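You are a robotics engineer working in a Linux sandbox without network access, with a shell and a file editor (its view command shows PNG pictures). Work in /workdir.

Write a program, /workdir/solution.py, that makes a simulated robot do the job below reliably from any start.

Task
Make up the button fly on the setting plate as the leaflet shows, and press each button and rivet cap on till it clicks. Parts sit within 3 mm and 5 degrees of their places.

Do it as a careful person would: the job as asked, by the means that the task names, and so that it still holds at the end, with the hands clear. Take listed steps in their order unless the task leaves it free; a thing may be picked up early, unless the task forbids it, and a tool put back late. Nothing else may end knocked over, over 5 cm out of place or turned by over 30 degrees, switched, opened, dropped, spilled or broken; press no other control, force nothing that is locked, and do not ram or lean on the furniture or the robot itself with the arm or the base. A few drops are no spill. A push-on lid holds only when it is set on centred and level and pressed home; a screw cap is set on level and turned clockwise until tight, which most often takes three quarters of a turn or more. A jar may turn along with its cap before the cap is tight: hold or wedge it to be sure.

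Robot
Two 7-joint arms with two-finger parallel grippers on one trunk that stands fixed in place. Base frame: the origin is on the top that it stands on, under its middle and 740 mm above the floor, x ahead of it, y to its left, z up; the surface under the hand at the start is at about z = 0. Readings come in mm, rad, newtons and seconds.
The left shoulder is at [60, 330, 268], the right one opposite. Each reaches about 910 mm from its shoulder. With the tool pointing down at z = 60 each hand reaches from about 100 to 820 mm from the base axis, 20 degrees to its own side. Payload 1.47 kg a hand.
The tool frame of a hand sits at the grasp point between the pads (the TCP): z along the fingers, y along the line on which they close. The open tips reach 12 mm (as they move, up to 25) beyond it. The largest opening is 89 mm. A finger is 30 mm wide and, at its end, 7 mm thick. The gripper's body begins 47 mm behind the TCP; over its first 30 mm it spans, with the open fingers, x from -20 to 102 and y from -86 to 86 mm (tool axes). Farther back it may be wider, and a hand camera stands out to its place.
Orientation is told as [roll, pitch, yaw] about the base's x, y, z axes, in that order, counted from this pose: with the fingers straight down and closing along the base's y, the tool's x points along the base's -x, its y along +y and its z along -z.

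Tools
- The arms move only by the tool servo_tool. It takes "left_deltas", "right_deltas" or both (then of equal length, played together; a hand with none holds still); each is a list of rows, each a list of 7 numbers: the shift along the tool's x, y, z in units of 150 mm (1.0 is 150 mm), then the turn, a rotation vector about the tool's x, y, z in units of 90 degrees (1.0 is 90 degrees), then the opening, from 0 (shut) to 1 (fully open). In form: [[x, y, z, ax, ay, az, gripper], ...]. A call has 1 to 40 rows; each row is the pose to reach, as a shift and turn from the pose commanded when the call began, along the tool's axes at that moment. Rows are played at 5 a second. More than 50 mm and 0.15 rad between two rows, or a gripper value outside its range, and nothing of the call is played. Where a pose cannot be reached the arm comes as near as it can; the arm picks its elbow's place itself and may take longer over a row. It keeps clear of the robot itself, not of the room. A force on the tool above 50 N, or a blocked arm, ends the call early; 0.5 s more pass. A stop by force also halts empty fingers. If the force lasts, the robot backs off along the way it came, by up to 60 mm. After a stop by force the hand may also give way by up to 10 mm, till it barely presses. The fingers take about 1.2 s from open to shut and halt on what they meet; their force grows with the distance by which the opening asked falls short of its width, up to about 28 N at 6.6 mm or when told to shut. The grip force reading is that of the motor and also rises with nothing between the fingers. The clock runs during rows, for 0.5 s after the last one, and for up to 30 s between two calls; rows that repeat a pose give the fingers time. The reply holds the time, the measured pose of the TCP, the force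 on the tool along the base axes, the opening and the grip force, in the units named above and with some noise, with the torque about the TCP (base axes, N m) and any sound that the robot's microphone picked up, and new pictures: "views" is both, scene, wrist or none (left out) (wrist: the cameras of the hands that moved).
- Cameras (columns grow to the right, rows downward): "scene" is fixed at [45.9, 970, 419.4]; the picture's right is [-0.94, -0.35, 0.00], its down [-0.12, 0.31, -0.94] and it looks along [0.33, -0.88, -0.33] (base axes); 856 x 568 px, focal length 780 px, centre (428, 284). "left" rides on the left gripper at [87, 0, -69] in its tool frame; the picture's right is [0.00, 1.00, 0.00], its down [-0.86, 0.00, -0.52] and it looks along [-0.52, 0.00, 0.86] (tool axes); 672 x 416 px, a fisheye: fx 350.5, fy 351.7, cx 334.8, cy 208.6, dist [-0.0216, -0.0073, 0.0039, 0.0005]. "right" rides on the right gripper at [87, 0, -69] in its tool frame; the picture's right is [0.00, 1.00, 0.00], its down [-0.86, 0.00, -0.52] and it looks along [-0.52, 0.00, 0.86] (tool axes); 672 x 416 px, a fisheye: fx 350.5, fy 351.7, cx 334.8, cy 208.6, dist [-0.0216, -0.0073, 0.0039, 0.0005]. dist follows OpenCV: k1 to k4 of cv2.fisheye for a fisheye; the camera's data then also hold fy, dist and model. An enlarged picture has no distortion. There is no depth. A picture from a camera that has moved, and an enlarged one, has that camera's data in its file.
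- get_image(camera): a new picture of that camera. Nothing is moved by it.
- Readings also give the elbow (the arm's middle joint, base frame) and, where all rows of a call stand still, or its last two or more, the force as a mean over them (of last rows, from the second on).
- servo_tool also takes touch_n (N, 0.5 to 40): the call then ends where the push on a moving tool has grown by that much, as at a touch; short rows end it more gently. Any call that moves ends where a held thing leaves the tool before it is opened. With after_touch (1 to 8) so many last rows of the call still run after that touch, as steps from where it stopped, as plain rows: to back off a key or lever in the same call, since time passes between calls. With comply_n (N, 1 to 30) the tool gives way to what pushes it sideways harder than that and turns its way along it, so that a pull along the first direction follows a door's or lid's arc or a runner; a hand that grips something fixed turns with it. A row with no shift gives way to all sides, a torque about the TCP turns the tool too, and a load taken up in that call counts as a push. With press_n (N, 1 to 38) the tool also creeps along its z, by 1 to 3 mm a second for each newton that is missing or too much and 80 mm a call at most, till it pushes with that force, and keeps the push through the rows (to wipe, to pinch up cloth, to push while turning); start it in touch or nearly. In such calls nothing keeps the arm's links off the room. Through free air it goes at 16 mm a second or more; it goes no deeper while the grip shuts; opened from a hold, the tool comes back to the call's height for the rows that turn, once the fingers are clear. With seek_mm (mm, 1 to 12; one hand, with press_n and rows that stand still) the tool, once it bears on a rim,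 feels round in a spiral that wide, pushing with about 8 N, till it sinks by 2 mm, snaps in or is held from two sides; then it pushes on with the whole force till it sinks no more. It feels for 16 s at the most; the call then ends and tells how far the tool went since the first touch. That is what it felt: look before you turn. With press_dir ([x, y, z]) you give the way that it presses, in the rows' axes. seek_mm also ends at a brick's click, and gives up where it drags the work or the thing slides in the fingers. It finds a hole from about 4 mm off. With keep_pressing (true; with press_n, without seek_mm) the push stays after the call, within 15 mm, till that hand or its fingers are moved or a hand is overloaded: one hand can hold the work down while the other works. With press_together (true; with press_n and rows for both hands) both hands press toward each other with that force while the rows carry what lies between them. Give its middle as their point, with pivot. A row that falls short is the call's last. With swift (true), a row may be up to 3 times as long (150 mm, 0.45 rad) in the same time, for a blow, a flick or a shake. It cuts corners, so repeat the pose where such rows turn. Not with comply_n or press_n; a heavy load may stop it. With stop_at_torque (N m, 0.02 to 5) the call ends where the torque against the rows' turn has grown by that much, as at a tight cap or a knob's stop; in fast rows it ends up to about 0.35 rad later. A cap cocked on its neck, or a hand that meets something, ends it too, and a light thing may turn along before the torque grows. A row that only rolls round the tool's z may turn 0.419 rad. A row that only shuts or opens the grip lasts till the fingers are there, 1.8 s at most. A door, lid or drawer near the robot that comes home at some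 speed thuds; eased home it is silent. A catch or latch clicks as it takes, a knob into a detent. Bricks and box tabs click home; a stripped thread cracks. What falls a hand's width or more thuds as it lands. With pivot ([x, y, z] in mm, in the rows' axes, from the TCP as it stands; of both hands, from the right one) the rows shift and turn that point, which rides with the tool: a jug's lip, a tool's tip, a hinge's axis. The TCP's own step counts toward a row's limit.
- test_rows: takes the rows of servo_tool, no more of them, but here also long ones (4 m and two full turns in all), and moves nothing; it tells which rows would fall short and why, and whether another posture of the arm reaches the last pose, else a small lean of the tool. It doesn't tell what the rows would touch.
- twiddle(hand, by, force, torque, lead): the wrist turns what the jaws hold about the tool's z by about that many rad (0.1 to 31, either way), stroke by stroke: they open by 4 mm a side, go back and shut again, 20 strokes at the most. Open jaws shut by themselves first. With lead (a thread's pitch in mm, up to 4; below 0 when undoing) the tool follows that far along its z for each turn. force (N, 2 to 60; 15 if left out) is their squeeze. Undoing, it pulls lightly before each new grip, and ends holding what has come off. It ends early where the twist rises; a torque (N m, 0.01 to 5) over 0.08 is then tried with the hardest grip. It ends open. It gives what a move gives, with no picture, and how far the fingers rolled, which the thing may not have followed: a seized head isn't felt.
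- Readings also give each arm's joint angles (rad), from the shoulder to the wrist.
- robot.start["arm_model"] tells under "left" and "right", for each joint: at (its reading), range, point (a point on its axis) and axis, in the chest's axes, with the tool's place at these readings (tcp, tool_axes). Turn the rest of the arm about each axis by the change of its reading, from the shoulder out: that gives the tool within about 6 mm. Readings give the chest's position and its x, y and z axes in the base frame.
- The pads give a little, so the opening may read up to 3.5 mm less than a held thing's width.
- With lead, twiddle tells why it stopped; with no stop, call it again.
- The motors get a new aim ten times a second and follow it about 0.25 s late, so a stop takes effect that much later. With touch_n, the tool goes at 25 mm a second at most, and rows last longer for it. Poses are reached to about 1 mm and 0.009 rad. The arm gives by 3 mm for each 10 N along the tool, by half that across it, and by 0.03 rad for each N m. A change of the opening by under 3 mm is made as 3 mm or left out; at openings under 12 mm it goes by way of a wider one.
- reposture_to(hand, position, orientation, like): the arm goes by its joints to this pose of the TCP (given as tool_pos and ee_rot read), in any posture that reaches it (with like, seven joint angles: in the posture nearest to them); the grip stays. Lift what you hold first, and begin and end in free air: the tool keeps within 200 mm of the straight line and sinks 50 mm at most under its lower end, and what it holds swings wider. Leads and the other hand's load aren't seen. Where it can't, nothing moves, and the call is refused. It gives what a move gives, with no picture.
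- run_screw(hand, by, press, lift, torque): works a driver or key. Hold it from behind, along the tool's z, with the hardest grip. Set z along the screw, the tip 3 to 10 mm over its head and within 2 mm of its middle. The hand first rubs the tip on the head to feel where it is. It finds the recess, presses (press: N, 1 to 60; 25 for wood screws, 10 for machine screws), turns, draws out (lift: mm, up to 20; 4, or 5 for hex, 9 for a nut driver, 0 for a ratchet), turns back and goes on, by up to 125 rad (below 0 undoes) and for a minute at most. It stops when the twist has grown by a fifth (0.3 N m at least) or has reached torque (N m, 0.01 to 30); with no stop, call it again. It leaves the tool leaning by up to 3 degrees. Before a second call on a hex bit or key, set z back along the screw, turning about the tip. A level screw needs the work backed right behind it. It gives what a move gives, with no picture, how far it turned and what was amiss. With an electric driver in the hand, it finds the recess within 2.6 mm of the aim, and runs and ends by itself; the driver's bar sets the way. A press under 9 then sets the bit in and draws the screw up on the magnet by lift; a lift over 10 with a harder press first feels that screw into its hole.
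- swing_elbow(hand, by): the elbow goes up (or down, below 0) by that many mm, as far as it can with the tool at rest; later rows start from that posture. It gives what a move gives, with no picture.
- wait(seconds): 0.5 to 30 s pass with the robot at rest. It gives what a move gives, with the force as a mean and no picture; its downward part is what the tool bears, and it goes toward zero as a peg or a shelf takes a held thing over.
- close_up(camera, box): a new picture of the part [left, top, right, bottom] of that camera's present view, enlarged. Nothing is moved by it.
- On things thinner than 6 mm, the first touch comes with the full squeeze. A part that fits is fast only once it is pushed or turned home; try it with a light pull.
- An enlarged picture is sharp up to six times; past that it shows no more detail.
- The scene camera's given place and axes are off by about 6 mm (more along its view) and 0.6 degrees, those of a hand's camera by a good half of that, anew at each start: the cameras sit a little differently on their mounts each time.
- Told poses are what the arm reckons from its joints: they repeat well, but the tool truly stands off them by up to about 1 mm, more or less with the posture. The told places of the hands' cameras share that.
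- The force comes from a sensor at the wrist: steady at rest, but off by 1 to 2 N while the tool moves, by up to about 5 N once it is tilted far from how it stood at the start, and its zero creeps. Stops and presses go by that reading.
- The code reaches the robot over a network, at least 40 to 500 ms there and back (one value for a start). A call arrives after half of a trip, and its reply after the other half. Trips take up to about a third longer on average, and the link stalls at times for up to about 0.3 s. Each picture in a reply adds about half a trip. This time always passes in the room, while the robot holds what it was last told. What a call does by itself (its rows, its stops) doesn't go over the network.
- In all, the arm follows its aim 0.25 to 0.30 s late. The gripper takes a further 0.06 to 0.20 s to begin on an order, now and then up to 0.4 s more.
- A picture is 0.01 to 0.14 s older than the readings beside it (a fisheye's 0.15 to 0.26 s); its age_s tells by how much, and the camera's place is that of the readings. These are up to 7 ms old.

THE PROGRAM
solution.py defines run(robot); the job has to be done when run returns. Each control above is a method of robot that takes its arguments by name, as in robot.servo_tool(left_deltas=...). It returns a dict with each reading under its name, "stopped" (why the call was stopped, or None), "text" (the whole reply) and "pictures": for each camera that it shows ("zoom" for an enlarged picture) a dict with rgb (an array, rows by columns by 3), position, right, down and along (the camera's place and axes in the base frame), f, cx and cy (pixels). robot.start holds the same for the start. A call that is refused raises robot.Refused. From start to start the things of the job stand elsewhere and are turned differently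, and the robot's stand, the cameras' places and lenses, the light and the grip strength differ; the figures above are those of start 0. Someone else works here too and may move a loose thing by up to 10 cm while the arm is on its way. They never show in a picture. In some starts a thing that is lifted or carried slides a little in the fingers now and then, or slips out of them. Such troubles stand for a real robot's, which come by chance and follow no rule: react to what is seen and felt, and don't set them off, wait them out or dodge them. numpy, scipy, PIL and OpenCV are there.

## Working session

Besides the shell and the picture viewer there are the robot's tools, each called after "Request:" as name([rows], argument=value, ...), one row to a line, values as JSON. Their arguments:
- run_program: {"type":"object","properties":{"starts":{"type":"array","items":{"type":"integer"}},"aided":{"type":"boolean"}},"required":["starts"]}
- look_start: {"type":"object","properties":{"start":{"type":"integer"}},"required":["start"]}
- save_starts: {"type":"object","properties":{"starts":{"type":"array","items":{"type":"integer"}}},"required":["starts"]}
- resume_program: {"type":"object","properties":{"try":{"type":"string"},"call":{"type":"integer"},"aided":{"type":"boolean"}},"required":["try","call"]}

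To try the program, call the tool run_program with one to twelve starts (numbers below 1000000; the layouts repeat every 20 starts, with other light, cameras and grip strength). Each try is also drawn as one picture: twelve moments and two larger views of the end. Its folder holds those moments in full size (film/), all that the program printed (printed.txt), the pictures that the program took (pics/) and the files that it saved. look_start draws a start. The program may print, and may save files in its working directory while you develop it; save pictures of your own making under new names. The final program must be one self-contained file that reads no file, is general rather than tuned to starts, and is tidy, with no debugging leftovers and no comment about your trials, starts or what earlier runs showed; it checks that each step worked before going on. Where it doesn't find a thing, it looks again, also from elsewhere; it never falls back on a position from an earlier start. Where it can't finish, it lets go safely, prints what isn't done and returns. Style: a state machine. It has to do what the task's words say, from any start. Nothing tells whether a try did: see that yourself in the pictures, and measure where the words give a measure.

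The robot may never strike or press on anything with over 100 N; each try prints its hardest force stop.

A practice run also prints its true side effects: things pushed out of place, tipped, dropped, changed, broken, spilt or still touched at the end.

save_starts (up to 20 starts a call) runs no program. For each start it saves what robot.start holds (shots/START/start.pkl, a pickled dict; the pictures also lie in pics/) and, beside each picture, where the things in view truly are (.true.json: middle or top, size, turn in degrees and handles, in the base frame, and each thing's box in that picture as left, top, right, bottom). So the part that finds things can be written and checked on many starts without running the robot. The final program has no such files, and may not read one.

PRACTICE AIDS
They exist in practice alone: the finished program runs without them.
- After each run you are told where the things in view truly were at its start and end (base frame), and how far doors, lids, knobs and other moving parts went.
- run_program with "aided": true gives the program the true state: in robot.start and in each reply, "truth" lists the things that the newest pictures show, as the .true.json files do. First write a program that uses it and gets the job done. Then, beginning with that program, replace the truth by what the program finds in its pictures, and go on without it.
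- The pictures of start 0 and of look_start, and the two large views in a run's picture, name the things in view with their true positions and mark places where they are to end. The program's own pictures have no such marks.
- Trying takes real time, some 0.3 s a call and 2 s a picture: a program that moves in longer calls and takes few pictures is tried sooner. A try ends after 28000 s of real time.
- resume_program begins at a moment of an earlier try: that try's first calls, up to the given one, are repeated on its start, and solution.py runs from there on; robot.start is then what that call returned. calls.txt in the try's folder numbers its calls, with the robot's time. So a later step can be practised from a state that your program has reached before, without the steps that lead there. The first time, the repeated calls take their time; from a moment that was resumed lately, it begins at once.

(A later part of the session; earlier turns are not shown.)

```bash
cd /workdir; cat dev/src/00_head.py dev/src/10_shapes.py dev/src/20_vision.py
```

```text
"""Make up the button fly on the setting plate.

The leaflet's order is: five tacks and two rivet posts into the plate's recesses, the denim over
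them, the leather patch over the posts, then five buttons and two caps pressed on till they click.

Everything is found in the hand cameras' pictures by fitting the parts' outlines to edges. A part
that has fallen over is stood up on a free spot first. `Job` is the state machine.
Lengths are in mm, angles in rad, forces in N; poses are 4 x 4 matrices in the base frame.
"""
import collections
import contextlib
import functools
import itertools

import cv2
import numpy as np
from scipy.optimize import least_squares
from scipy.spatial.transform import Rotation

UP = np.array([0.0, 0.0, 1.0])
DOWN = np.diag([-1.0, 1.0, -1.0, 1.0])  # the tool with its fingers straight down
DEGREE = np.pi / 180
inverse = np.linalg.inv


class Setback(Exception):
    """A step did not work; the job tidies up, looks again and goes on."""


class NoViewpoint(Setback):
    """Neither camera can be brought to see a place."""


# --------------------------------------------------------------------------------------------
# Poses
# --------------------------------------------------------------------------------------------

def length(vectors):
    return np.linalg.norm(vectors, axis=-1)


def unit(vectors):
    return vectors / (length(vectors)[..., None] + 1e-12)


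def shift(offsets):
    offsets = np.asarray(offsets, float)
    poses = np.tile(np.eye(4), offsets.shape[:-1] + (1, 1))
    poses[..., :3, 3] = offsets
    return poses


def turn(axis, angles):
    poses = np.tile(np.eye(4), np.shape(angles) + (1, 1))
    i, j = {"x": (1, 2), "y": (2, 0), "z": (0, 1)}[axis]
    poses[..., i, i] = poses[..., j, j] = np.cos(angles)
    poses[..., j, i], poses[..., i, j] = np.sin(angles), -np.sin(angles)
    return poses


def apply(poses, points):
    """The points carried by one pose, or a list of points carried by each of many poses."""
    origin = poses[:3, 3] if poses.ndim == 2 else poses[..., None, :3, 3]
    return np.asarray(points) @ np.swapaxes(poses[..., :3, :3], -1, -2) + origin


def nudged(pose, offset, rotation, pivot):
    """The pose turned about a pivot by a rotation vector, then shifted."""
    motion = np.eye(4)
    motion[:3, :3] = Rotation.from_rotvec(rotation).as_matrix()
    return shift(pivot + offset) @ motion @ shift(-pivot) @ pose


def rotation_between(first, second):
    """The rotation vector, in base axes, that takes the first pose's axes to the second's."""
    return Rotation.from_matrix(second[:3, :3] @ first[:3, :3].T).as_rotvec()


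def along(axis):
    """A pose with this z axis and a level y axis."""
    return turn("z", np.arctan2(axis[1], axis[0])) @ turn("y", np.arccos(np.clip(axis[2], -1, 1)))


def tilt_of(poses):
    return np.arccos(np.clip(poses[..., 2, 2], -1, 1))


def yaw_of(pose):
    return np.arctan2(pose[1, 0], pose[0, 0])


def full_turn(count):
    return np.arange(count) * 2 * np.pi / count


def circle(count):
    angles = full_turn(count)
    return np.stack([np.cos(angles), np.sin(angles), np.zeros(count)], axis=1)


def grid(xs, ys, z=0.0):
    return np.stack(np.broadcast_arrays(np.asarray(xs, float)[:, None], ys, z), axis=-1)


def spread(half, step):
    count = int(round(half / step))
    return np.arange(-count, count + 1) * step


# --------------------------------------------------------------------------------------------
# The shapes of the things
# --------------------------------------------------------------------------------------------

class Turned:
    """A small metal part, round about its z axis, with its origin in its underside.

    pieces: convex profiles as (height, radius); marks: circles that show as creases;
    bands: (height, width) where the fingers can hold it; steady: the tilt from which it still
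    falls upright; bite: how far the fingertips go past the first band when it is fitted.
    """

    def __init__(self, name, metal, pieces, marks=(), bands=(), steady=0.0, bite=0.0):
        self.name, self.metal, self.marks, self.bands = name, metal, marks, bands
        self.steady, self.bite = steady, bite
        self.pieces = [np.array(piece, float) for piece in pieces]
        self.height, self.radius = np.vstack(self.pieces).max(axis=0)
        self.middle = UP * self.height / 2
        self.cloud = np.vstack([h * UP + r * circle(24) for h, r in np.vstack(self.pieces)])

    def outline(self, pose, eye):
        """Points, tangents and weights (1 on the silhouette) of the edges that the eye sees."""
        sight = unit(apply(inverse(pose), eye) - self.middle)
        points, tangents, weights = self._edges(2 * int(np.arccos(sight[2]) / DEGREE / 2) + 1)
        facing = pose @ turn("z", np.arctan2(sight[1], sight[0]))
        return apply(facing, points), tangents @ facing[:3, :3].T, weights

    @functools.lru_cache(maxsize=None)
    def _edges(self, degrees):
        across, side, sight = turn("y", degrees * DEGREE)[:3, :3].T
        points, tangents = [], []
        for piece in self.pieces:
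            cloud = np.vstack([h * UP + r * circle(72) for h, r in piece])
            flat = np.stack([cloud @ across, cloud @ side], axis=1)
            hull = cv2.convexHull(flat.astype(np.float32), returnPoints=False)[:, 0]
            hull = np.append(hull, hull[0])
            run = np.append(0, np.cumsum(length(np.diff(flat[hull], axis=0))))
            stops = np.arange(0.3, run[-1], 0.6)
            points.append(np.stack([np.interp(stops, run, c) for c in cloud[hull].T], axis=1))
            tangents.append(np.diff(cloud[hull], axis=0)[np.searchsorted(run, stops) - 1])
        on_hulls = sum(map(len, points))
        for h, r in self.marks:
            spokes = circle(int(10 * r))
            points.append(h * UP + r * spokes)
            tangents.append(np.cross(UP, spokes))
        points, tangents = np.vstack(points), np.vstack(tangents)
        depths = spread(20, 0.25)
        rays = points[:, None] + depths[:, None] * sight
        within = np.zeros(rays.shape[:2], bool)
        for piece in self.pieces:
            radius = np.interp(rays[..., 2], piece[:, 0], piece[:, 1], left=0, right=0)
            within |= (length(rays[..., :2]) < radius - 0.1) & (abs(depths) > 0.3)
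        shown = ~within[:, depths > 0].any(axis=1)
        doubled = length(np.cross(points[:, None] - points, sight)) < 0.35
        shown &= ~(np.tril(doubled, -1) & shown).any(axis=1)
        weights = np.where(within.any(axis=1), 0.8, 1.0)
        weights[on_hulls:] = 0.5
        return points[shown], tangents[shown], weights[shown]


class Flat:
    """A flat thing with its origin in its top face.

    corners: its outline, anticlockwise; frame: a closed line printed on it;
    holes, radii: the circles that show round each hole.
    """

    def __init__(self, name, thickness, corners, frame=(), holes=(), radii=(), rimmed=True):
        self.name, self.thickness, self.radii = name, thickness, radii
        self.corners = np.array([(x, y, 0.0) for x, y in corners])
        self.holes = np.array([(x, y, 0.0) for x, y in holes])
        self.cloud = np.vstack([self.corners, self.corners - thickness * UP])
        self.low, self.high = self.cloud.min(axis=0), self.cloud.max(axis=0)
        self.middle = (self.low + self.high) / 2 * (1, 1, 0)
        self.radius = length(self.high - self.middle)
        lines = [self._line(self.corners)] if rimmed else []
        lines += [self._line(np.array([(x, y, 0.0) for x, y in frame]))] if frame else []
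        for hole, circles in zip(self.holes, radii):
            lines += [(hole + r * circle(36), np.cross(UP, circle(36))) for r in circles]
        self.points, self.tangents = (np.vstack(a) for a in zip(*lines))
        self.rim = np.arange(len(lines[0][0]) if rimmed else 0)

    @staticmethod
    def _line(corners):
        sides = np.roll(corners, -1, axis=0) - corners
        counts = np.ceil(length(sides) / min(5, length(sides).sum() / 100)).astype(int)
        points = [corner + side * (np.arange(count)[:, None] + 0.5) / count
                  for corner, side, count in zip(corners, sides, counts)]
        return np.vstack(points), np.repeat(unit(sides), counts, axis=0)

    def outline(self, pose, eye):
        """Points, tangents and weights of the edges that show from the eye."""
        sight = apply(inverse(pose), eye) - self.points[self.rim]
        facing = self.rim[(np.cross(self.tangents[self.rim], UP) * sight).sum(axis=1) > 0]
        points = self.points.copy()
        points[facing] -= self.thickness * UP
        return apply(pose, points), self.tangents @ pose[:3, :3].T, np.ones(len(points))


def oblong(x0, x1, y0, y1):
    return [(x0, y0), (x1, y0), (x1, y1), (x0, y1)]


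TACK = Turned("tack", "steel", [[(0, 6), (1.5, 6)], [(1.5, 1.5), (9.3, 1.5), (12, 0.35)]],
              marks=[(0, 6), (1.5, 6)],
              bands=[(6.5, 3), (0.75, 12)], steady=45 * DEGREE, bite=3.0)
POST = Turned("rivet post", "copper", [[(0, 5), (1.5, 5)], [(1.5, 1.5), (11.2, 1.5), (14, 0.3)]],
              marks=[(0, 5), (1.5, 5)],
              bands=[(6.5, 3), (0.75, 10)], steady=35 * DEGREE, bite=3.0)
BUTTON = Turned("button", "brass",
                [[(0, 4.75), (6, 4.75)], [(6, 8.2), (7.2, 9.5), (10, 9.5), (10.6, 8.7)]],
                marks=[(0, 4.75), (0, 2.7), (10, 9.5), (10.6, 8.7), (10.6, 7.45), (10.6, 2.8)],
                bands=[(8.5, 19), (0.6, 9.5)], steady=18 * DEGREE, bite=4.5)
CAP = Turned("rivet cap", "copper",
             [[(0, 5.9), (3, 5.55)], [(3, 5.55), (3.4, 6), (6.2, 6), (7, 5.2)]],
             marks=[(0, 5.9), (0, 2.7), (6.2, 6), (7, 5.2), (7, 3.95), (7, 2.75)],
             bands=[(4.5, 12)], steady=35 * DEGREE, bite=2.7)

ROW = [(0, -38.0 * k) for k in range(5)]
PAIR = [(-45.0, 0), (-87.0, 0)]
RECESS = 2.0
PLATE = Flat("setting plate", 12, oblong(-115, 34, -185, 34), holes=ROW + PAIR,
             radii=[(8.3, 9.5)] * 5 + [(7.3, 8.5)] * 2, rimmed=False)
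DENIM = Flat("denim", 4, [(-21, -175), (21, -175), (21, 21), (-112, 21), (-112, -21), (-21, -21)],
             holes=ROW + PAIR, radii=[(2.8, 3.7)] * 7)
PATCH = Flat("leather patch", 3, oblong(-34, 34, -17, 17), holes=[(-21, 0), (21, 0)],
             radii=[(2.6,)] * 2)
MAT = Flat("mat", 9, oblong(-150, 150, -338, 338), frame=oblong(-147, 147, -335, 335))
LEAFLET = Flat("leaflet", 3, oblong(0, 300, -210, 210))
LEAFLET_SLOPE = 60 * DEGREE
PLATE_TOP = MAT.thickness + PLATE.thickness
SMALL = (TACK, POST, BUTTON, CAP)
PINS = (TACK, POST)
SHAFTS = {pin: Turned(pin.name, pin.metal, pin.pieces[1:]) for pin in PINS}


# --------------------------------------------------------------------------------------------
# Seeing
# --------------------------------------------------------------------------------------------

def pixels_of(lens, rays):
    """Where rays in a camera's own axes (right, down, along) show in its picture."""
    if lens.get("model") == "fisheye":
        off_axis = length(rays[..., :2]) + 1e-9
        angle = np.arctan2(off_axis, rays[..., 2])
        scale = angle * np.polyval(np.append(1, lens["dist"])[::-1], angle ** 2) / off_axis
    else:
        scale = 1 / np.maximum(rays[..., 2], 1e-3)
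    focal = (lens["f"], lens.get("fy") or lens["f"])
    return rays[..., :2] * scale[..., None] * focal + (lens["cx"], lens["cy"])


class View:
    """A picture, the camera's pose, and the solids that may hide things in it.

    Colours are kept as logarithms (brightness, red over green, green over blue), so that
    differences between them do not depend on the light.
    """

    def __init__(self, picture, camera, screens):
        self.lens = {key: picture.get(key) for key in ("model", "dist", "f", "fy", "cx", "cy")}
        self.camera, self.eye, self.screens = camera, camera[:3, 3], screens
        red, green, blue = np.log(np.asarray(picture["rgb"], np.float32) + 14).transpose(2, 0, 1)
        self.colours = np.dstack([(red + green + blue) / 3, red - green, green - blue])

    def pixels(self, points):
        return pixels_of(self.lens, apply(inverse(self.camera), points))

    def grain(self, point):
        """The size of a pixel at this point."""
        return length(point - self.eye) / self.lens["f"]

    def frames(self, points, margin=2):
        """Whether the points fall in the picture, short of a fisheye's dark corners."""
        pixels = self.pixels(points)
        size = np.array(self.colours.shape[1::-1])
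        return (((pixels >= margin) & (pixels < size - margin)).all(axis=-1)
                & (unit(points - self.eye) @ self.camera[:3, 2] > 0.55))

    def sees(self, points, margin=2):
        return self.frames(points, margin) & ~self.screens.hide(self.eye, points)

    def sample(self, points, blur):
        """The colours at a two-dimensional array of points, blurred by so many pixels."""
        pixels = self.pixels(points).astype(np.float32)
        size = np.array(self.colours.shape[1::-1])
        low = np.clip(pixels.min(axis=(0, 1)) - 3 * blur - 1, 0, size - 2).astype(int)
        high = np.clip(pixels.max(axis=(0, 1)) + 3 * blur + 2, low + 2, size).astype(int)
        crop = cv2.GaussianBlur(self.colours[low[1]:high[1], low[0]:high[0]], (0, 0), blur)
        return cv2.remap(crop, pixels - low.astype(np.float32), None, cv2.INTER_LINEAR,
                         borderMode=cv2.BORDER_REPLICATE)

    def edge_field(self, points):
        """On a square grid of points: how clear an edge is (0 to 1) and, as the complex
        number's angle, twice the angle at which it runs."""
        middle = points.mean(axis=(0, 1))
        stride = length(points[1, 0] - points[0, 0]) / self.grain(middle)
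        first, second = np.gradient(self.sample(points, max(0.6, stride / 2)), axis=(0, 1))
        energy = (first ** 2 + second ** 2).sum(axis=2) + (0.03 * min(1, stride)) ** 2
        return (-((first + 1j * second) ** 2).sum(axis=2) / energy).astype(np.complex64)

    def edge_gaps(self, points, normals, window):
        """How far along its normal each point is from an edge nearby that runs the same way,
        and how sure that is."""
        grain = self.grain(points.mean(axis=0))
        blur = max(0.7, 0.07 / grain, window / grain / 6)
        step = blur * grain * 0.7
        offsets = spread(3 * window + 2 * step, step)
        lines = points[:, None] + offsets[:, None] * normals[:, None]
        aside = 1.5 * step * unit(np.cross(normals, points - self.eye))[:, None]
        left, right = np.split(self.sample(np.vstack([lines + aside, lines - aside]), blur), 2)
        colours = (left + right) / 2
        slope = length(colours[:, 2:] - colours[:, :-2])
        before, here, after = slope[:, :-2], slope[:, 1:-1], slope[:, 2:]
        bend = np.minimum(before - 2 * here + after, -1e-6)
        gaps = offsets[2:-2] + step * np.clip((before - after) / (2 * bend), -1, 1)
        askew = length(left - right)[:, 2:-2] / (here + 1e-6)
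        near = np.exp(-0.5 * (gaps / window) ** 2 - 2 * askew ** 2) * (here > before) * (here >= after)
        votes = (near * here) ** 2
        gap = (votes * gaps).sum(axis=1) / (votes.sum(axis=1) + 1e-12)
        faint = 0.012 + 2 * np.quantile(slope, 0.25)
        return gap, (near * here ** 2 / (here ** 2 + min(faint, 0.04) ** 2)).max(axis=1)


class Match:
    """A fitted pose, the share of the outline found in the last view, and the weight of all
    the outline that was found less that of the outline that was missed."""

    def __init__(self, shape, pose, share, evidence):
        self.shape, self.pose, self.share, self.evidence = shape, pose, share, evidence


def fit(shape, pose, views, slack, capture, axes=np.eye(3)):
    """Draw a shape's outline onto the edges in the views, from up to `capture` mm away.

    slack: how far the pose may be off along and about each of the axes.
    The pose that it gives is the one that the last view shows.
    """
    errors = np.zeros(3 + 3 * len(views))  # the pose's, then the place of each earlier view
    prior = np.diag(np.append(slack, [0.35] * (len(errors) - 6)) ** -2.0)
    for window in np.append(np.geomspace(capture, 0.2, 7), [0.2] * 3):
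        pivot = apply(pose, shape.middle)
        matrix, vector, evidence = prior.copy(), -prior @ errors, 0.0
        for k, view in enumerate(views):
            own = slice(6 + 3 * k, 9 + 3 * k)
            offset = np.zeros(3) if k == len(views) - 1 else errors[own]
            points, tangents, weights = shape.outline(pose, view.eye)
            seen = view.sees(points + offset)
            if seen.sum() < 6:
                share = 0.0
                continue
            points, weights = points[seen], weights[seen]
            normals = unit(np.cross(points - view.eye, tangents[seen]))
            width = max(window, view.grain(pivot))
            gaps, trust = view.edge_gaps(points + offset, normals, width)
            rows = np.zeros((len(points), len(errors)))
            rows[:, :3], rows[:, 3:6] = normals @ axes, np.cross(points - pivot, normals) @ axes
            if k < len(views) - 1:
                rows[:, own] = normals
            weighted = rows.T * (weights * trust / width ** 2)
            matrix += weighted @ rows
            vector += weighted @ gaps
            share = weights @ trust / weights.sum()
            evidence += weights @ (trust - 0.4) / len(views)
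        change = np.linalg.solve(matrix, vector)
        errors += change
        pose = nudged(pose, axes @ change[:3], axes @ change[3:6], pivot)
    return Match(shape, pose, share, evidence)


def clarity(shape, pose, view):
    """How much of a small part's silhouette shows as an edge; what is hidden counts as poor."""
    points, tangents, weights = shape.outline(pose, view.eye)
    points, tangents = points[weights == 1], tangents[weights == 1]
    _, trust = view.edge_gaps(points, unit(np.cross(points - view.eye, tangents)), 0.45)
    return np.where(view.sees(points), trust, 0.4).mean()


def directions(count):
    """So many directions spread evenly over the sphere."""
    z, angle = np.linspace(1, -1, count), np.arange(count) * np.pi * (3 - np.sqrt(5))
    return np.stack([np.sqrt(1 - z ** 2) * np.cos(angle), np.sqrt(1 - z ** 2) * np.sin(angle), z], 1)


def guess_turned(shape, axes, point, views, level):
    """The likeliest poses of a small part near a point, resting on a surface at this level."""
    step, span = 0.5, 26
    ticks = spread(span * step + 12, step)
    fields = []
    for view in views:
        plane = along(unit(view.eye - point))[:3, :2]
        field = view.edge_field(point + grid(ticks, ticks)[..., :2] @ plane.T)
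        windows = np.lib.stride_tricks.sliding_window_view(field, (2 * span + 1,) * 2)
        fields.append((view.eye, plane, windows))
    around = grid(spread(8, step), spread(8, step)).reshape(-1, 3)
    guesses = []
    for axis in axes:
        pose = shift(point) @ along(axis) @ shift(-shape.middle)
        offsets = around + UP * (level - apply(pose, shape.cloud)[:, 2].min())
        total = np.zeros(len(offsets))
        for eye, plane, windows in fields:
            points, tangents, weights = shape.outline(pose, eye)
            cells = np.rint((points - point) @ plane / step).astype(int) + len(windows) // 2
            kernel = (unit(tangents @ plane) @ (1, -1j)) ** 2 * weights / np.sqrt(weights.sum())
            match = np.tensordot(kernel.astype(np.complex64), windows[tuple(cells.T)], 1).real
            places = np.clip(np.rint(offsets @ plane / step).astype(int), -span, span) + span
            total += match[tuple(places.T)]
        guesses.append((total.max(), shift(offsets[total.argmax()]) @ pose))
    unlike = []
    for _, pose in sorted(guesses, key=lambda guess: -guess[0]):
        if all(pose[:3, 2] @ other[:3, 2] < 0.93 for other in unlike):
            unlike.append(pose)
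    return unlike[:5]


def guess_holed(shape, point, half, view):
    """The level pose, at the point's height, in which a flat thing's holes show best."""
    step = 0.7
    points = point + grid(spread(half, step), spread(half, step))
    field = view.edge_field(points)
    spokes = grid(spread(12, step), spread(12, step)) @ (1, 1j, 0)
    ring = sum(np.exp(-((abs(spokes) - radius) / step) ** 2) for radius in shape.radii[0])
    kernel = (-np.exp(2j * np.angle(spokes)) * ring / ring.sum()).astype(np.complex64)
    match = cv2.filter2D(field.real, -1, kernel.real) + cv2.filter2D(field.imag, -1, kernel.imag)
    peaks = match == cv2.dilate(match, np.ones((15, 15)))
    centres = points[peaks][np.argsort(-match[peaks])[:12]]
    poses = (shift(centres)[:, None, None] @ turn("z", full_turn(360))[:, None]
             @ shift(-shape.holes)).reshape(-1, 4, 4)
    cells = np.rint((apply(poses, shape.holes) - points[0, 0])[..., :2] / step).astype(int)
    cells = np.clip(cells, 0, len(points) - 1)
    lenient = match + cv2.dilate(match, np.ones((7, 7)))
    return poses[lenient[cells[..., 0], cells[..., 1]].sum(axis=1).argmax()]


def clearest(shape, poses, view):
    """Of these poses of a large thing, the one in which its outline shows best."""
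    points, normals = shape.points[shape.rim], np.cross(shape.tangents[shape.rim], UP)
    inside, outside = (view.sample(apply(poses, points + side * normals), 1) for side in (-1.5, 1.5))
    contrast = np.minimum(length(inside - outside), 0.25) * view.frames(apply(poses, points))
    return poses[contrast.sum(axis=1).argmax()]


def line_kernel(angle, size):
    kernel = np.zeros((size, size), np.uint8)
    reach = np.rint(size // 2 * np.array([np.cos(angle), np.sin(angle)])).astype(int)
    return cv2.line(kernel, (size // 2 - reach).tolist(), (size // 2 + reach).tolist(), 1)


def find_spots(view, points):
    """Small compact marks on a 1 mm grid of points, as (strength, point)."""
    colours = view.sample(points, 0.9)
    kernels = [line_kernel(angle, 31) for angle in full_turn(12) / 2]
    standing_out = np.zeros_like(colours)
    for signed in (colours, -colours):
        ground = np.max([cv2.morphologyEx(signed, cv2.MORPH_OPEN, k) for k in kernels], axis=0)
        standing_out += signed - ground
    strength = cv2.GaussianBlur(length(standing_out), (0, 0), 3)
    strength -= cv2.GaussianBlur(np.minimum(strength, 2 * np.median(strength)), (0, 0), 15)
    peaks = (strength == cv2.dilate(strength, np.ones((15, 15)))) & (strength > 0.05)
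    return list(zip(strength[peaks], points[peaks]))


def metal_at(view, point):
    """What a small part at this point is made of, by its colour against its surroundings."""
    offsets = grid(spread(24, 0.5), spread(24, 0.5))
    colours = view.sample(point + offsets, 1.5)
    colours -= np.median(colours[length(offsets) > 14], axis=0)
    _, red, yellow = colours[length(offsets) < 8].T
    if np.mean((yellow > 0.5) & (yellow > 1.8 * red)) > 0.25:
        return "brass"
    return "copper" if np.mean((red > 0.4) & (red > yellow)) > 0.06 else "steel"


def find_swatches(view, points, shape):
    """The middles of the areas, on a 1 mm grid, that have the denim's or the patch's colour."""
    colours = view.sample(points, 1.5)
    light, red, yellow = (colours - np.median(view.colours[::4, ::4], axis=(0, 1))).transpose(2, 0, 1)
    if shape is DENIM:
        mask = (yellow < -0.3) & (light < -0.3)
    else:
        mask = (red > 0.28) & (red > 0.7 * yellow)
    mask = cv2.morphologyEx(mask.astype(np.uint8), cv2.MORPH_CLOSE, np.ones((9, 9)))
    mask = cv2.morphologyEx(mask, cv2.MORPH_OPEN, np.ones((19, 19)))
    count, labels = cv2.connectedComponents(mask)
    middles = [points[labels == label].mean(axis=0) for label in range(1, count)]
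    return [middle for middle in middles if view.sees(middle + 12 * UP, margin=12)]
```

```bash
cd /workdir; cat dev/src/30_bench.py dev/src/40_arm.py
```

```text
# --------------------------------------------------------------------------------------------
# What stands where
# --------------------------------------------------------------------------------------------

class Block:
    """A box between two corners of a frame, with its upright edges rounded."""

    def __init__(self, frame, low, high, rounding=0.0):
        low, high = np.array(low, float), np.array(high, float)
        self.to_own = inverse(frame @ shift((low + high) / 2))
        self.half, self.rounding = (high - low) / 2, rounding

    def distance(self, points):
        beyond = abs(apply(self.to_own, points)) - self.half
        x, y, z = beyond[..., 0] + self.rounding, beyond[..., 1] + self.rounding, beyond[..., 2]
        return self._joined(self._joined(x, y) - self.rounding, z)

    @staticmethod
    def _joined(a, b):
        return np.where((a > 0) & (b > 0), np.sqrt(a * a + b * b), np.maximum(a, b))

    def hides(self, eye, points):
        start = apply(self.to_own, points)
        way = apply(self.to_own, eye) - start + 1e-9
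        first, second = (-self.half - start) / way, (self.half - start) / way
        enter, leave = np.minimum(first, second).max(axis=-1), np.maximum(first, second).min(axis=-1)
        crossed = (enter < leave) & (leave > 0) & (enter < 1)
        if not self.rounding or not crossed.any():
            return crossed
        nearest = -(start * way)[..., :2].sum(axis=-1) / (way ** 2)[..., :2].sum(axis=-1)
        nearest = np.clip(nearest, np.maximum(enter, 0), np.minimum(leave, 1))
        return crossed & (self.distance(points + nearest[..., None] * (eye - points)) < 0.01)


def pillar(frame, radius, bottom, top):
    return Block(frame, (-radius, -radius, bottom), (radius, radius, top), radius)


class Solids:
    def __init__(self, blocks):
        self.blocks = list(blocks)

    def distance(self, points):
        return functools.reduce(np.minimum, (block.distance(points) for block in self.blocks))

    def hide(self, eye, points):
        points = points + 1.5 * unit(eye - points)
        return np.any([block.hides(eye, points) for block in self.blocks], axis=0)

    def near(self, point, reach):
        return Solids(block for block in self.blocks if block.distance(point) < reach)


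class Part:
    """A thing of the job: its pose, the views that it rests on, and how often it gave trouble."""

    def __init__(self, shape, pose, views=()):
        self.shape, self.pose, self.views, self.troubles = shape, pose, list(views), 0

    @property
    def middle(self):
        return apply(self.pose, self.shape.middle)

    def blocks(self):
        if self.shape is DENIM:
            return [Block(self.pose, (-21, -175, -4), (21, 21, 0)),
                    Block(self.pose, (-112, -21, -4), (21, 21, 0))]
        if self.shape in SMALL:
            return [pillar(self.pose, piece[:, 1].max(), piece[0, 0], piece[-1, 0])
                    for piece in self.shape.pieces]
        return [Block(self.pose, self.shape.low, self.shape.high)]


# The wooden rests on which the denim and the patch are laid out, as x and y spans under them.
RESTS = {DENIM: [(-25, 25, -92, -84), (-25, 25, -3, 5), (-109, -59, -8, 0)],
         PATCH: [(-18, -11, -24, 24), (11, 18, -24, 24)]}
REST_TOPS = {DENIM: MAT.thickness + 14, PATCH: MAT.thickness + 12}
FAR = 2000.0


class Bench:
    """The table, the robot's stand, and everything that has been found on the table."""

    def __init__(self, shoulders):
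        base = np.eye(4)
        self.fixed = [Block(base, (-FAR, -FAR, -FAR), (FAR, FAR, 0)),
                      pillar(base, 20, 0, FAR), pillar(base, 48, 0, 60),
                      Block(base, (-110, -32, 45), (88, 32, 105))]
        for x, y, z in shoulders:
            self.fixed += [pillar(shift((x, y, 0)), 66, 0, 14), pillar(shift((x, y, 0)), 48, 0, z)]
        # The arms keep within these bounds, where the room's walls may stand.
        self.bounds = [Block(base, (-FAR, -FAR, 0), (FAR, shoulders[:, 1].min() - 160, FAR)),
                       Block(base, (700, -FAR, 0), (FAR, FAR, FAR))]
        self.plate = self.mat = self.leaflet = None
        self.rests, self.loose, self.fitted = [], [], []

    def furniture(self):
        found = [thing for thing in (self.plate, self.mat, self.leaflet) if thing]
        return self.fixed + self.rests + [block for thing in found for block in thing.blocks()]

    def blocks(self, without=None):
        parts = [part for part in self.loose + self.fitted if part is not without]
        return self.furniture() + self.bounds + [b for part in parts for b in part.blocks()]

    def supports(self, without=None):
        """All that a small part can lie on or be hidden by."""
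        flat = [part for part in self.loose + self.fitted
                if part.shape not in SMALL and part is not without]
        return Solids(self.furniture() + [block for part in flat for block in part.blocks()])

    def level_at(self, points):
        """The height of the surface at these points."""
        heights = np.arange(0, 30.5, 0.5)
        column = np.asarray(points)[..., None, :] * (1, 1, 0) + (heights[:, None] - 0.25) * UP
        return ((self.supports().distance(column) < 0) * heights).max(axis=-1)

    def hit(self, eye, point):
        """Where a small part would be that shows at this point."""
        sight = (eye - point) / (eye - point)[2]
        line = point + np.outer(np.arange(36, 4, -1) - point[2], sight)
        return line[(self.supports().distance(line - 5.5 * UP) < 0).argmax()]

    def add(self, part):
        self.loose.append(part)
        shape = part.shape
        if shape in RESTS and abs(part.middle[2] - shape.thickness - REST_TOPS[shape]) < 1:
            self.rests += [Block(part.pose, (x0, y0, -20), (x1, y1, -shape.thickness))
                           for x0, x1, y0, y1 in RESTS[shape]
                           if self.level_at(part.middle) <= MAT.thickness]


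# --------------------------------------------------------------------------------------------
# The arms
# --------------------------------------------------------------------------------------------

FULL_OPENING = 89.0
FINGER_HALF = 15.0
FINGER_THICKNESS = 7.0


def finger_reach(opening):
    """How far the fingertips stand out beyond the TCP; they swing on 55 mm links."""
    return np.sqrt(55.0 ** 2 - (opening / 2 - 8.5) ** 2) - 29.6


def finger_points(shut, opening):
    """Points, in the tool frame, on the space that the fingertips sweep between two openings."""
    outline = ([(x, 0) for x in np.linspace(-FINGER_HALF, FINGER_HALF, 11)]
               + [(x, back) for x in (-FINGER_HALF, 0, FINGER_HALF) for back in (2, 4.5, 7, 10, 15)])
    faces = [(shut / 2, shut), ((shut + opening) / 4 + FINGER_THICKNESS / 2, shut),
             (opening / 2 + FINGER_THICKNESS, opening)]
    return np.array([(x, side * y, finger_reach(width) - back)
                     for x, back in outline for y, width in faces for side in (-1, 1)])


def hand_balls(opening):
    """Centres and radii, in the tool frame, of balls that cover the hand above its fingertips."""
    tip, gap = finger_reach(opening), opening / 2
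    half = [(8, gap + 7, tip - 25, 8), (-8, gap + 7, tip - 25, 8), (8, gap + 9, tip - 41, 9),
            (-8, gap + 9, tip - 41, 9), (0, gap + 22, tip - 62, 19), (0, 30, -75, 26),
            (0, 16, -108, 39)]
    balls = np.array([(x, side * y, z, r) for x, y, z, r in half for side in (-1, 1)]
                     + [(92, 0, -78, 20), (65, 0, -110, 16)])
    return balls[:, :3], balls[:, 3]


def hand_screens(pose, opening):
    """The blocks with which the hand hides things from its own camera."""
    tip, gap = finger_reach(opening), opening / 2 - 0.25
    sizes = [(FINGER_HALF + 0.4, 8, 0.4), (FINGER_HALF + 1, 15, -16), (22, 50, -46)]
    return [Block(pose @ turn("z", side), (-x, gap, -200), (x, gap + thickness, tip + end))
            for x, thickness, end in sizes for side in (0, np.pi)]


class Chain:
    """An arm's joints and links. It solves for postures with the elbow upright."""

    RADII = np.array([54, 52, 50, 52, 54, 54, 48, 50, 46, 38, 44, 44, 46, 42, 41])
    UPPER_ARM, WRIST = slice(0, 4), slice(12, None)

    def __init__(self, model, chest):
        self.at, self.limits = np.array(model["at"]), np.array(model["range"])
        self.points = apply(chest, model["point"])
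        self.axes = unit(np.array(model["axis"]) @ chest[:3, :3].T)
        self.tool = shift(model["tcp"])
        self.tool[:3, :3] = np.array(model["tool_axes"]).T
        self.tool = chest @ self.tool
        self.shoulder = self.points[1]

    def forward(self, joints):
        """For rows of joint angles: the tool's poses, and a point and the axis of each joint."""
        carried = np.tile(np.eye(4), (len(joints), 1, 1))
        points, axes = [], []
        for angles, point, axis in zip((joints - self.at).T, self.points, self.axes):
            points.append(carried[:, :3, :3] @ point + carried[:, :3, 3])
            axes.append(carried[:, :3, :3] @ axis)
            frame = shift(point) @ along(axis)
            carried = carried @ frame @ turn("z", angles) @ inverse(frame)
        return carried @ self.tool, np.stack(points, axis=1), np.stack(axes, axis=1)

    def solve(self, goals):
        """Joint angles for these tool poses, and whether each is within the arm's range."""
        way = goals[:, :3, 3] - 150 * goals[:, :3, 2] - self.shoulder
        joints = np.tile([0, 0.2, 0, 2.1, 0, 0.85, 0], (len(goals), 1))
        joints[:, 0] = np.arctan2(way[:, 1], way[:, 0]) * np.sign(self.axes[0, 2])
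        used = [0, 1, 3, 4, 5]
        for _ in range(16):
            tools, points, axes = self.forward(joints)
            tcp, pointing = tools[:, None, :3, 3], tools[:, None, :3, 2]
            rates = np.concatenate([np.cross(axes, tcp - points) / 300, np.cross(axes, pointing)],
                                   axis=2)[:, used]
            error = np.hstack([(goals - tools)[:, :3, 3] / 300, (goals - tools)[:, :3, 2]])
            change = np.linalg.solve(rates @ rates.transpose(0, 2, 1) + 1e-3 * np.eye(5),
                                     rates @ error[..., None])[..., 0]
            joints[:, used] += change / np.maximum(1, 2.5 * abs(change).max(axis=1))[:, None]
        wanted = (tools[:, :3, :2] * goals[:, :3, :1]).sum(axis=1)
        roll_sense = np.sign(self.axes[6] @ self.tool[:3, 2])
        joints[:, 6] = np.arctan2(wanted[:, 1], wanted[:, 0]) * roll_sense
        within = (joints > self.limits[:, 0] + 0.14) & (joints < self.limits[:, 1] - 0.14)
        return joints, within.all(axis=1) & (length(error) < 0.004) & (joints[:, 3] > 0.7)

    def balls(self, joints):
        """The tool's poses, and the centres of balls (RADII) that cover the links."""
        tools, points, axes = self.forward(joints)
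        shoulder, top, elbow, wrist, flange = (points[:, k] for k in (1, 2, 3, 4, 6))
        out = axes * np.sign(self.shoulder[1])  # the housings bulge to the side
        upper, tool = unit(top - shoulder), tools[:, :3, 2]
        fore = axes[:, 4] * np.sign((axes[:, 4] * (wrist - elbow)).sum(axis=1))[:, None]
        return tools, np.stack([
            shoulder, shoulder - 75 * out[:, 1], shoulder + 90 * upper - 65 * out[:, 1],
            shoulder + 180 * upper, elbow, elbow + 80 * out[:, 3],
            wrist - 250 * fore + 65 * out[:, 3], wrist - 180 * fore,
            wrist - 120 * fore + 20 * out[:, 5], wrist - 60 * fore + 65 * out[:, 5],
            wrist + 60 * out[:, 5], wrist, flange - 105 * tool, flange - 50 * tool, flange], axis=1)

    def blocks(self, joints):
        return [pillar(shift(centre), radius, -radius, radius)
                for centre, radius in zip(self.balls(joints[None])[1][0], self.RADII)]


def told_camera(picture):
    pose = shift(picture["position"])
    axes = np.array([picture["right"], picture["down"], picture["along"]]).T
    pose[:3, :3] = Rotation.from_matrix(axes).as_matrix()
    return pose


class Arm:
    """One arm: its readings, its moves and its camera.

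    `aim` is the best guess of the pose last commanded, from which rows are counted.
    `bias` carries the arm's own readings into the frame that both arms share.
    """

    def __init__(self, robot, side):
        self.robot, self.side = robot, side
        chest = shift(robot.start["chest position"])
        chest[:3, :3] = np.array(robot.start["chest axes"]).T
        self.chain = Chain(robot.start["arm_model"][side], chest)
        self.bias, self.load = np.zeros(3), np.zeros((0, 3))
        self.clicked = self.parked = False
        self._read(robot.start)
        self.aim, self.opening = self.pose, min(self.width, FULL_OPENING)
        self.lens = robot.start["pictures"][side]
        self.mount = self.told_mount = inverse(self.pose) @ told_camera(self.lens)

    def _read(self, reply):
        def reading(name):
            return np.array(reply[f"{self.side}_{name}"], float)

        self.pose = shift(reading("tool_pos") + self.bias)
        self.pose[:3, :3] = Rotation.from_euler("xyz", reading("ee_rot")).as_matrix() @ DOWN[:3, :3]
        self.joints, self.force = reading("joint angles"), reading("contact_force")
        self.width = float(reading("width"))
        sounds = " ".join(line for line in reply["text"].splitlines() if "heard" in line)
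        self.clicked = self.clicked or "snap" in sounds or "click" in sounds

    def correct(self, offset):
        """Shift the frame in which this arm's readings are taken."""
        self.bias = self.bias + offset
        self.pose, self.aim = shift(offset) @ self.pose, shift(offset) @ self.aim

    def _call(self, control, **arguments):
        try:
            return getattr(self.robot, control)(**arguments)
        except self.robot.Refused as refusal:
            raise Setback(f"{control} was refused: {refusal}") from refusal

    def move(self, *legs, opening=None, hold=0, touch=None, loaded=False):
        """Go straight through the legs, each (pose, mm a row). Tells whether a touch ended it."""
        self.opening = self.opening if opening is None else opening
        poses, start = [], self.aim
        for goal, step in legs:
            way, rotation = (goal - start)[:3, 3], rotation_between(start, goal)
            count = int(np.ceil(max(length(way) / step, length(rotation) / 0.1, 1)))
            poses += [nudged(start, way * k / count, rotation * k / count, start[:3, 3])
                      for k in range(1, count + 1)]
            start = goal
        rows = [np.r_[relative[:3, 3] / 150, rotation_between(np.eye(4), relative) / (np.pi / 2),
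                      self.opening / FULL_OPENING].tolist()
                for relative in inverse(self.aim) @ np.array(poses + [start] * hold or [start])]
        reply = self._call("servo_tool", **{f"{self.side}_deltas": rows},
                           **({"touch_n": touch} if touch else {}))
        self._read(reply)
        stopped = reply["stopped"] or ""
        miss = (self.pose - start)[:3, 3]
        if stopped or (length(miss) > 4 and not loaded):
            self.aim = self.pose
            if touch and "as much as was asked" in stopped:
                return True
            raise Setback(stopped or f"the {self.side} hand fell short")
        trust = 0.0 if loaded else 0.3
        self.aim = nudged(start, trust * miss, trust * rotation_between(start, self.pose), start[:3, 3])
        return False

    def swing(self, goal, joints):
        """Go by the joints to this pose, in the posture given."""
        angles = Rotation.from_matrix((goal @ DOWN)[:3, :3]).as_euler("xyz")
        self.parked = False
        reply = self._call("reposture_to", hand=self.side, like=joints.tolist(),
                           position=(goal[:3, 3] - self.bias).tolist(), orientation=angles.tolist())
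        self._read(reply)
        self.aim = goal
        if reply["stopped"] or length((self.pose - goal)[:3, 3]) > 5:
            self.aim = self.pose
            raise Setback(reply["stopped"] or f"the {self.side} arm fell short")

    def rest(self):
        """Let the arm come to rest, and read it again."""
        self._read(self._call("wait", seconds=0.5))

    def shot(self, points=None, margin=0.0):
        """A picture, whole or enlarged round the points, with the tool's pose as it was read."""
        if points is None:
            picture = self._call("get_image", camera=self.side)["pictures"][self.side]
        else:
            rays = apply(inverse(self.pose @ self.mount), np.reshape(points, (-1, 3)))
            pixels = pixels_of(self.lens, rays)
            pad = 1.1 * margin * self.lens["f"] / length(rays).min()
            size = np.array(self.lens["rgb"].shape[1::-1])
            span = np.clip(np.ptp(pixels, axis=0) + 2 * pad, 112, size)
            corner = np.clip((pixels.min(axis=0) + pixels.max(axis=0) - span) / 2, 0, size - span)
            box = np.r_[corner, corner + span].astype(int).tolist()
            picture = self._call("close_up", camera=self.side, box=box)["pictures"]["zoom"]
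        tool = told_camera(picture) @ inverse(self.told_mount)  # finer than the angles read
        tool[:3, 3] = self.pose[:3, 3] - self.bias
        self.pose = shift(self.bias) @ tool
        return picture, tool, self.joints, self.width

    def view(self, shot, screens):
        picture, tool, joints, width = shot
        tool = shift(self.bias) @ tool
        return View(picture, tool @ self.mount,
                    Solids(screens + hand_screens(tool, width) + self.chain.blocks(joints)))
```

```bash
cd /workdir; cat dev/src/50_plan.py
```

```text
# --------------------------------------------------------------------------------------------
# Planning moves and grips
# --------------------------------------------------------------------------------------------

CLUTTER_TOP = 38.0  # nothing that lies on the table is higher
HOVER = 50.0  # the height of the fingertips, or of what they hold, between jobs
PARKED = {"left": (0.85, 0.1, -1.22, 1.5, 0.0, 1.65), "right": (1.25, 0.1, -1.22, 1.5, 0.0, 1.65)}
SET_DOWN_LEAN = (-25 * DEGREE, 76 * DEGREE)  # of the tool; above 0 its camera is on top


def lowest(poses, points):
    return apply(poses, points)[..., 2].min(axis=-1)


def opening_for(width):
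    return max(width + 8, 14) if width < 25 else width + 13


def holds_of_turned(shape, direct):
    """Ways to hold a small part: square on to fit it, or else to stand it up somewhere."""
    if direct:
        asides = (9, 10.5) if shape in PINS else (0, 3, -3, 6, -6, 9, -9, 11, -11)
        choices = itertools.product(shape.bands[:1], [0.0], asides, [shape.bite, shape.bite - 1])
    else:
        asides = (0, 4, -4, 7, -7, 9, -9, 10.5, -10.5, 11.5, -11.5, 12.5, -12.5)
        choices = itertools.product(shape.bands, spread(np.pi, 5 * DEGREE), asides, (2.3, 3, 4, 5.5))
    for (height, width), pitch, aside, bite in choices:
        tool = (shift(height * UP) @ DOWN @ turn("y", pitch)
                @ shift((-aside, 0, bite - finger_reach(width))))
        cloud = apply(inverse(tool), shape.cloud)
        x, y, z = cloud.T
        if ((abs(x) < FINGER_HALF + 0.7) & (abs(y) > width / 2 + 0.2) & (z < 26)).any():
            continue  # a wider part of it would come between the pads
        if direct:
            cost = 0.15 * abs(aside - asides[0]) + 3 * (shape.bite - bite)
        else:
            lean = np.clip(pitch, *SET_DOWN_LEAN)
            tilt, setting = abs(pitch - lean), DOWN @ turn("y", lean)
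            corners = [(side * FINGER_HALF, 0, finger_reach(width)) for side in (-1, 1)]
            fall = max(0, lowest(setting, cloud) - lowest(setting, corners))
            cost = (15 + 12 * (tilt > shape.steady) + 12 * tilt + abs(pitch) + 0.6 * fall
                    + 0.5 * max(0, abs(aside) - 9) + 2 * max(0, 3 - bite))
        yield tool, width, cost


def holds_of_flat(shape):
    """Ways to hold the denim or the patch by two opposite edges."""
    if shape is DENIM:
        spans = [(0, 42, y, abs(y + 57) / 20) for y in (-57, -45, -76, -120)]
    else:
        spans = [(0, 68, y, abs(y) / 4) for y in (0, 7, -7, 14, -14, 20, -20)]
        spans += [(np.pi / 2, 34, y, 3 + abs(y) / 4) for y in (0, 12, -12)]
    for (yaw, width, along_it, cost), way, past in itertools.product(spans, (-1, 1), (1.2, 0.2, -0.6)):
        tool = (turn("z", yaw) @ shift((0, along_it, finger_reach(width) - shape.thickness - past))
                @ turn("z", way * np.pi / 2) @ DOWN)
        yield tool, width, cost + 3 * (1.2 - past)


@functools.lru_cache(maxsize=None)
def holds_of(shape, direct):
    """Tool poses in the part's frame, with their widths and costs."""
    holds = holds_of_turned(shape, direct) if shape in SMALL else holds_of_flat(shape)
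    return [np.array(column) for column in zip(*holds)]


class Grip:
    def __init__(self, arm, part, pose, hover, width, direct, cost):
        self.arm, self.part, self.pose, self.hover = arm, part, pose, hover
        self.width, self.direct, self.cost = width, direct, cost


class Planner:
    """Chooses poses that an arm reaches with room to spare, and takes it there.

    One arm works at a time; the other waits in its parked posture.
    """

    def __init__(self, bench, arms):
        self.bench, self.arms = bench, arms
        self.tried = []  # grips made so far; one that failed is not chosen again at once

    def other(self, arm):
        return next(other for other in self.arms if other is not arm)

    @staticmethod
    def parking(arm):
        return np.append(PARKED[arm.side], np.clip(arm.joints[6], -2.6, 2.6))

    def obstacles(self, arm, without=None, as_it_stands=False):
        """What this arm must keep clear of, with the other arm parked or as it stands."""
        other = self.other(arm)
        joints = other.joints if as_it_stands or other.parked else self.parking(other)
        hand = Block(other.chain.forward(joints[None])[0][0], (-40, -86, -150), (105, 86, 25), 30)
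        return Solids(self.bench.blocks(without) + other.chain.blocks(joints) + [hand])

    @staticmethod
    def room(arm, joints, solids, opening):
        """The tool's poses in these postures, and the room to spare round the hand and links."""
        tools, links = arm.chain.balls(joints)
        centres, radii = hand_balls(opening)
        hand = apply(tools, centres)
        moving = np.hstack([links[:, Chain.UPPER_ARM.stop:], hand])
        sizes = np.append(Chain.RADII[Chain.UPPER_ARM.stop:] + 10, radii + 2)
        tail = Chain.WRIST.start - Chain.UPPER_ARM.stop
        own = (length(moving[:, tail:, None] - links[:, None, Chain.UPPER_ARM])
               - sizes[tail:, None] - Chain.RADII[Chain.UPPER_ARM])
        return tools, np.minimum((solids.distance(moving) - sizes).min(axis=1), own.min(axis=(1, 2)))

    def reach(self, arm, poses, solids, opening):
        """Postures for these poses, and the effort of each: infinite where there is none."""
        joints, solved = arm.chain.solve(poses)
        swing, elbow, wrist = joints[:, 0], joints[:, 3], abs(joints[:, 5])
        strain = 8 * np.maximum(0, [swing - 1.6, elbow - 2.8, 1.1 - elbow, 0.2 - wrist]).sum(axis=0)
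        effort = 0.5 * abs(joints - arm.joints).max(axis=1) + strain
        free = solved & (self.room(arm, joints, solids, opening)[1] > 0)
        return joints, np.where(free, effort, np.inf)

    def route(self, arm, end):
        """Postures to pass through on the way to this one."""
        solids = self.obstacles(arm, as_it_stands=True)
        tips = np.vstack([finger_points(arm.width, arm.width)[::6], arm.load])

        def spare(joints):
            tools, room = self.room(arm, joints, solids, arm.width)
            points = apply(tools, tips)
            gaps = np.minimum(solids.distance(points) - 6, points[..., 2] - CLUTTER_TOP - 4)
            return tools, np.minimum(room, gaps.min(axis=1))

        ends = np.array([arm.joints, end, (arm.joints + end) / 2])
        tools, room = spare(ends)
        allowed = min(0, room[0] - 1, room[1] - 1)
        tools[2, 2, 3] = tools[:2, 2, 3].mean()
        raised, solved = arm.chain.solve(
            (shift(np.outer((12, 50, 120, 220), UP))[:, None] @ tools).reshape(-1, 4, 4))
        neutral = [(swing, 0, 0, 2.0, 0, 1.14, roll) for swing in (0.3, 0.9) for roll in ends[:, 6]]
        stops = np.vstack([raised[solved], neutral])
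        stops = np.vstack([ends[:2], stops[spare(stops)[1] > 0]])
        heights = arm.chain.forward(stops)[0][:, 2, 3]
        costs = abs(stops[:, None] - stops).max(axis=2) + 0.5 + heights / 200

        @functools.lru_cache(maxsize=None)
        def is_clear(first, second):
            count = 3 + int(abs(stops[first] - stops[second]).max() / 0.05)
            passed, gaps = spare(np.linspace(stops[first], stops[second], count))
            places = passed[:, :3, 3]
            stray = length(places - np.linspace(places[0], places[-1], count)).max()
            sink = min(heights[first], heights[second]) - places[:, 2].min()
            return gaps.min() >= allowed and stray < 160 and sink < 35

        paths = [list(zip((0, *vias), (*vias, 1))) for count in range(4)
                 for vias in itertools.permutations(range(2, len(stops)), count)]
        for legs in sorted(paths, key=lambda legs: sum(costs[leg] for leg in legs)):
            if all(is_clear(*leg) for leg in legs):
                return [stops[second] for _, second in legs[:-1]]
        raise Setback(f"no free way for the {arm.side} arm")

    def _go(self, arm, goal, joints):
        for via in self.route(arm, joints):
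            arm.swing(arm.chain.forward(via[None])[0][0], via)
        arm.swing(goal, joints)

    def park(self, arm):
        if not arm.parked:
            joints = self.parking(arm)
            self._go(arm, arm.chain.forward(joints[None])[0][0], joints)
            arm.parked = True

    def travel(self, arm, goal):
        self.park(self.other(arm))
        self._go(arm, goal, arm.chain.solve(goal[None])[0][0])

    def look_at(self, point, distance, slant, penalty=None, arms=None):
        """Bring a camera to see a point from this far and this slant; gives the arm that does.

        penalty(eyes, joints) adds a cost to each viewpoint.
        """
        yaws, sights = (a.ravel() for a in np.meshgrid(full_turn(24), np.radians((7, 15, 24))))
        rays = distance * np.stack([-np.sin(sights), 0 * sights, np.cos(sights)], axis=1)
        choices = []
        for arm in arms or self.arms:
            poses = (shift(point) @ turn("z", yaws) @ DOWN @ turn("y", sights - slant)
                     @ shift(-arm.mount[:3, 3] - rays))
            solids = self.obstacles(arm)
            joints, costs = self.reach(arm, poses, solids, arm.width)
            eyes, tips = (poses @ arm.mount)[:, :3, 3], apply(poses, finger_points(0, arm.width))
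            costs += abs(sights - slant) + 3 * (sights.max() - sights) + 5 * arm.parked
            costs += 3 * self.bench.supports().hide(eyes, point)
            costs += penalty(eyes, joints) if penalty else 0
            costs[np.minimum(solids.distance(tips) - 12, tips[..., 2] - HOVER).min(axis=1) < 0] = np.inf
            choices.append((costs.min(), arm, poses[costs.argmin()]))
        cost, arm, pose = min(choices, key=lambda choice: choice[0])
        if not np.isfinite(cost):
            raise NoViewpoint("no camera can be brought to see that place")
        self.travel(arm, pose)
        arm.rest()
        return arm

    def grip(self, arm, part, direct):
        """The best way for this arm to take the part, or None."""
        holds, widths, costs = holds_of(part.shape, direct)
        frames = part.pose[None]
        if part.shape in SMALL:
            upright = tilt_of(part.pose) < 0.01
            frame = turn("z", yaw_of(self.bench.mat.pose)) if upright else along(part.pose[:3, 2])
            spins = full_turn(24 if upright and not direct else 72)
            frames = shift(part.pose[:3, 3]) @ frame @ turn("z", spins)
        poses = (frames[:, None] @ holds).reshape(-1, 4, 4)
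        lean, roll = tilt_of(poses @ DOWN), abs(poses[:, 2, 1])
        costs = np.tile(costs, len(frames)) + 2 * lean + 8 * roll
        keep = (lean < (25 if direct else 50) * DEGREE) & (roll < 0.35)
        if not keep.any():
            return None
        poses, widths, costs = poses[keep], np.tile(widths, len(frames))[keep], costs[keep]
        for old in self.tried:
            costs += 5 * (length((poses - old)[:, :3, 3]) < 5) * (poses[:, :3, 0] @ old[:3, 0] > 0.9)
        backs = np.maximum(25, (HOVER - lowest(poses, finger_points(17, 17)[::6])) / -poses[:, 2, 2])
        if part.shape not in SMALL:
            backs += 45
        hovers = poses @ shift(np.outer(-backs, UP))

        solids = self.obstacles(arm, part)
        _, samples, like = np.unique(np.rint(100 * poses[:, :3, :3].reshape(-1, 9)).astype(int),
                                     axis=0, return_index=True, return_inverse=True)
        efforts = sum(self.reach(arm, stops[samples], solids, opening_for(widths.max()))[1]
                      for stops in (poses, hovers)) / 2
        eyes = (hovers[samples] @ arm.mount)[:, :3, 3]
        efforts += 1.5 * self.bench.supports(part).hide(
            eyes[:, None], apply(part.pose, part.shape.cloud)).mean(axis=1) ** 0.5
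        costs += efforts[like.ravel()]

        nearby, best = solids.near(part.middle, part.shape.radius + 45), None
        for width in np.unique(widths):
            fingers = finger_points(width, opening_for(width))
            fingers = np.vstack([fingers, fingers[::3] - 14 * UP])
            order = np.flatnonzero((widths == width) & np.isfinite(costs))
            order = order[np.argsort(costs[order])]
            for chunk in np.split(order, np.arange(200, len(order), 200)):
                if not len(chunk) or (best and best.cost < costs[chunk[0]]):
                    break
                gaps = nearby.distance(apply(poses[chunk], fingers)).min(axis=1)
                totals = np.where(gaps > 0.4, costs[chunk] + np.maximum(0, 2.2 - gaps) ** 2, np.inf)
                if totals.min() < (best.cost if best else np.inf):
                    k = chunk[totals.argmin()]
                    best = Grip(arm, part, poses[k], hovers[k], width, direct, totals.min())
        return best

    def lowering(self, arm, poses, cloud, opening, costs=0.0):
        """Of these poses, the best to come straight down to, as (cost, pose, pose above it)."""
        low = lowest(poses, np.vstack([cloud, finger_points(opening, opening)]))
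        hovers = shift(np.outer(np.maximum(HOVER - low, 20), UP)) @ poses
        solids = self.obstacles(arm)
        costs = costs + sum(self.reach(arm, stops, solids, opening)[1] for stops in (poses, hovers)) / 2
        return costs.min(), poses[costs.argmin()], hovers[costs.argmin()]

    def fitting(self, arm, shape, seat, in_hand, width):
        """How this arm can put the part that it holds like this in its seat."""
        spins = full_turn(36 if shape in SMALL else 2 if shape is PATCH else 1)
        poses = seat @ turn("z", spins) @ inverse(in_hand)
        beside = [block for part in self.bench.loose + self.bench.fitted for block in part.blocks()
                  if part.shape in SMALL and length((part.pose - seat)[:2, 3]) > 8]
        fingers = apply(poses, finger_points(width, opening_for(width)))
        costs = 4 * np.maximum(0, 3 - Solids(self.bench.fixed + beside).distance(fingers).min(axis=1))
        if shape in (BUTTON, CAP):  # the arm gives way outward under load: let a pad take that
            costs += 2 * abs(poses[:, :3, 0] @ unit((seat[:3, 3] - arm.chain.shoulder) * (1, 1, 0)))
        return self.lowering(arm, poses, apply(in_hand, shape.cloud), width, costs)

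    def setting_down(self, arm, shape, in_hand):
        """How this arm can set the small part that it holds down as upright as can be."""
        spots = apply(self.bench.mat.pose, grid(spread(120, 20), spread(300, 20)).reshape(-1, 3))
        spots[:, 2] = self.bench.level_at(spots)
        even = (self.bench.level_at(spots[:, None] + 28 * circle(8)) == spots[:, 2:]).all(axis=1)
        things = [block for part in self.bench.loose + self.bench.fitted for block in part.blocks()]
        things += Part(DENIM, self.bench.plate.pose).blocks() + self.bench.rests
        space = Solids(things).distance(spots)
        ranges = np.array([length((spots - other.chain.shoulder)[:, :2]) for other in self.arms])
        costs = (np.maximum(0, abs(ranges - 480) - 130).sum(axis=0) / 20
                 + np.maximum(0, 55 - space) / 6 + 99 * (~even | (space < 22)))
        chosen = []
        for k in np.argsort(costs):
            if costs[k] < 99 and all(length(spots[k] - spots[other]) > 50 for other in chosen):
                chosen.append(k)
        pitch = np.arctan2(in_hand[0, 2], -in_hand[2, 2])
        leans = np.clip(pitch, *SET_DOWN_LEAN) * np.array([1, 0.94, 0.86, 0.7])
        spot, yaw, lean = (a.ravel() for a in np.meshgrid(chosen[:8], full_turn(24), leans))
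        poses = turn("z", yaw) @ DOWN @ turn("y", lean) @ shift(-apply(in_hand, shape.middle))
        cloud = apply(in_hand, shape.cloud)
        low = lowest(poses, np.vstack([cloud, finger_points(arm.width, arm.width)]))
        poses = shift(spots[spot] - np.outer(low, UP)) @ poses
        return self.lowering(arm, poses, cloud, arm.width + 12, costs[spot] + 15 * abs(pitch - lean))
```

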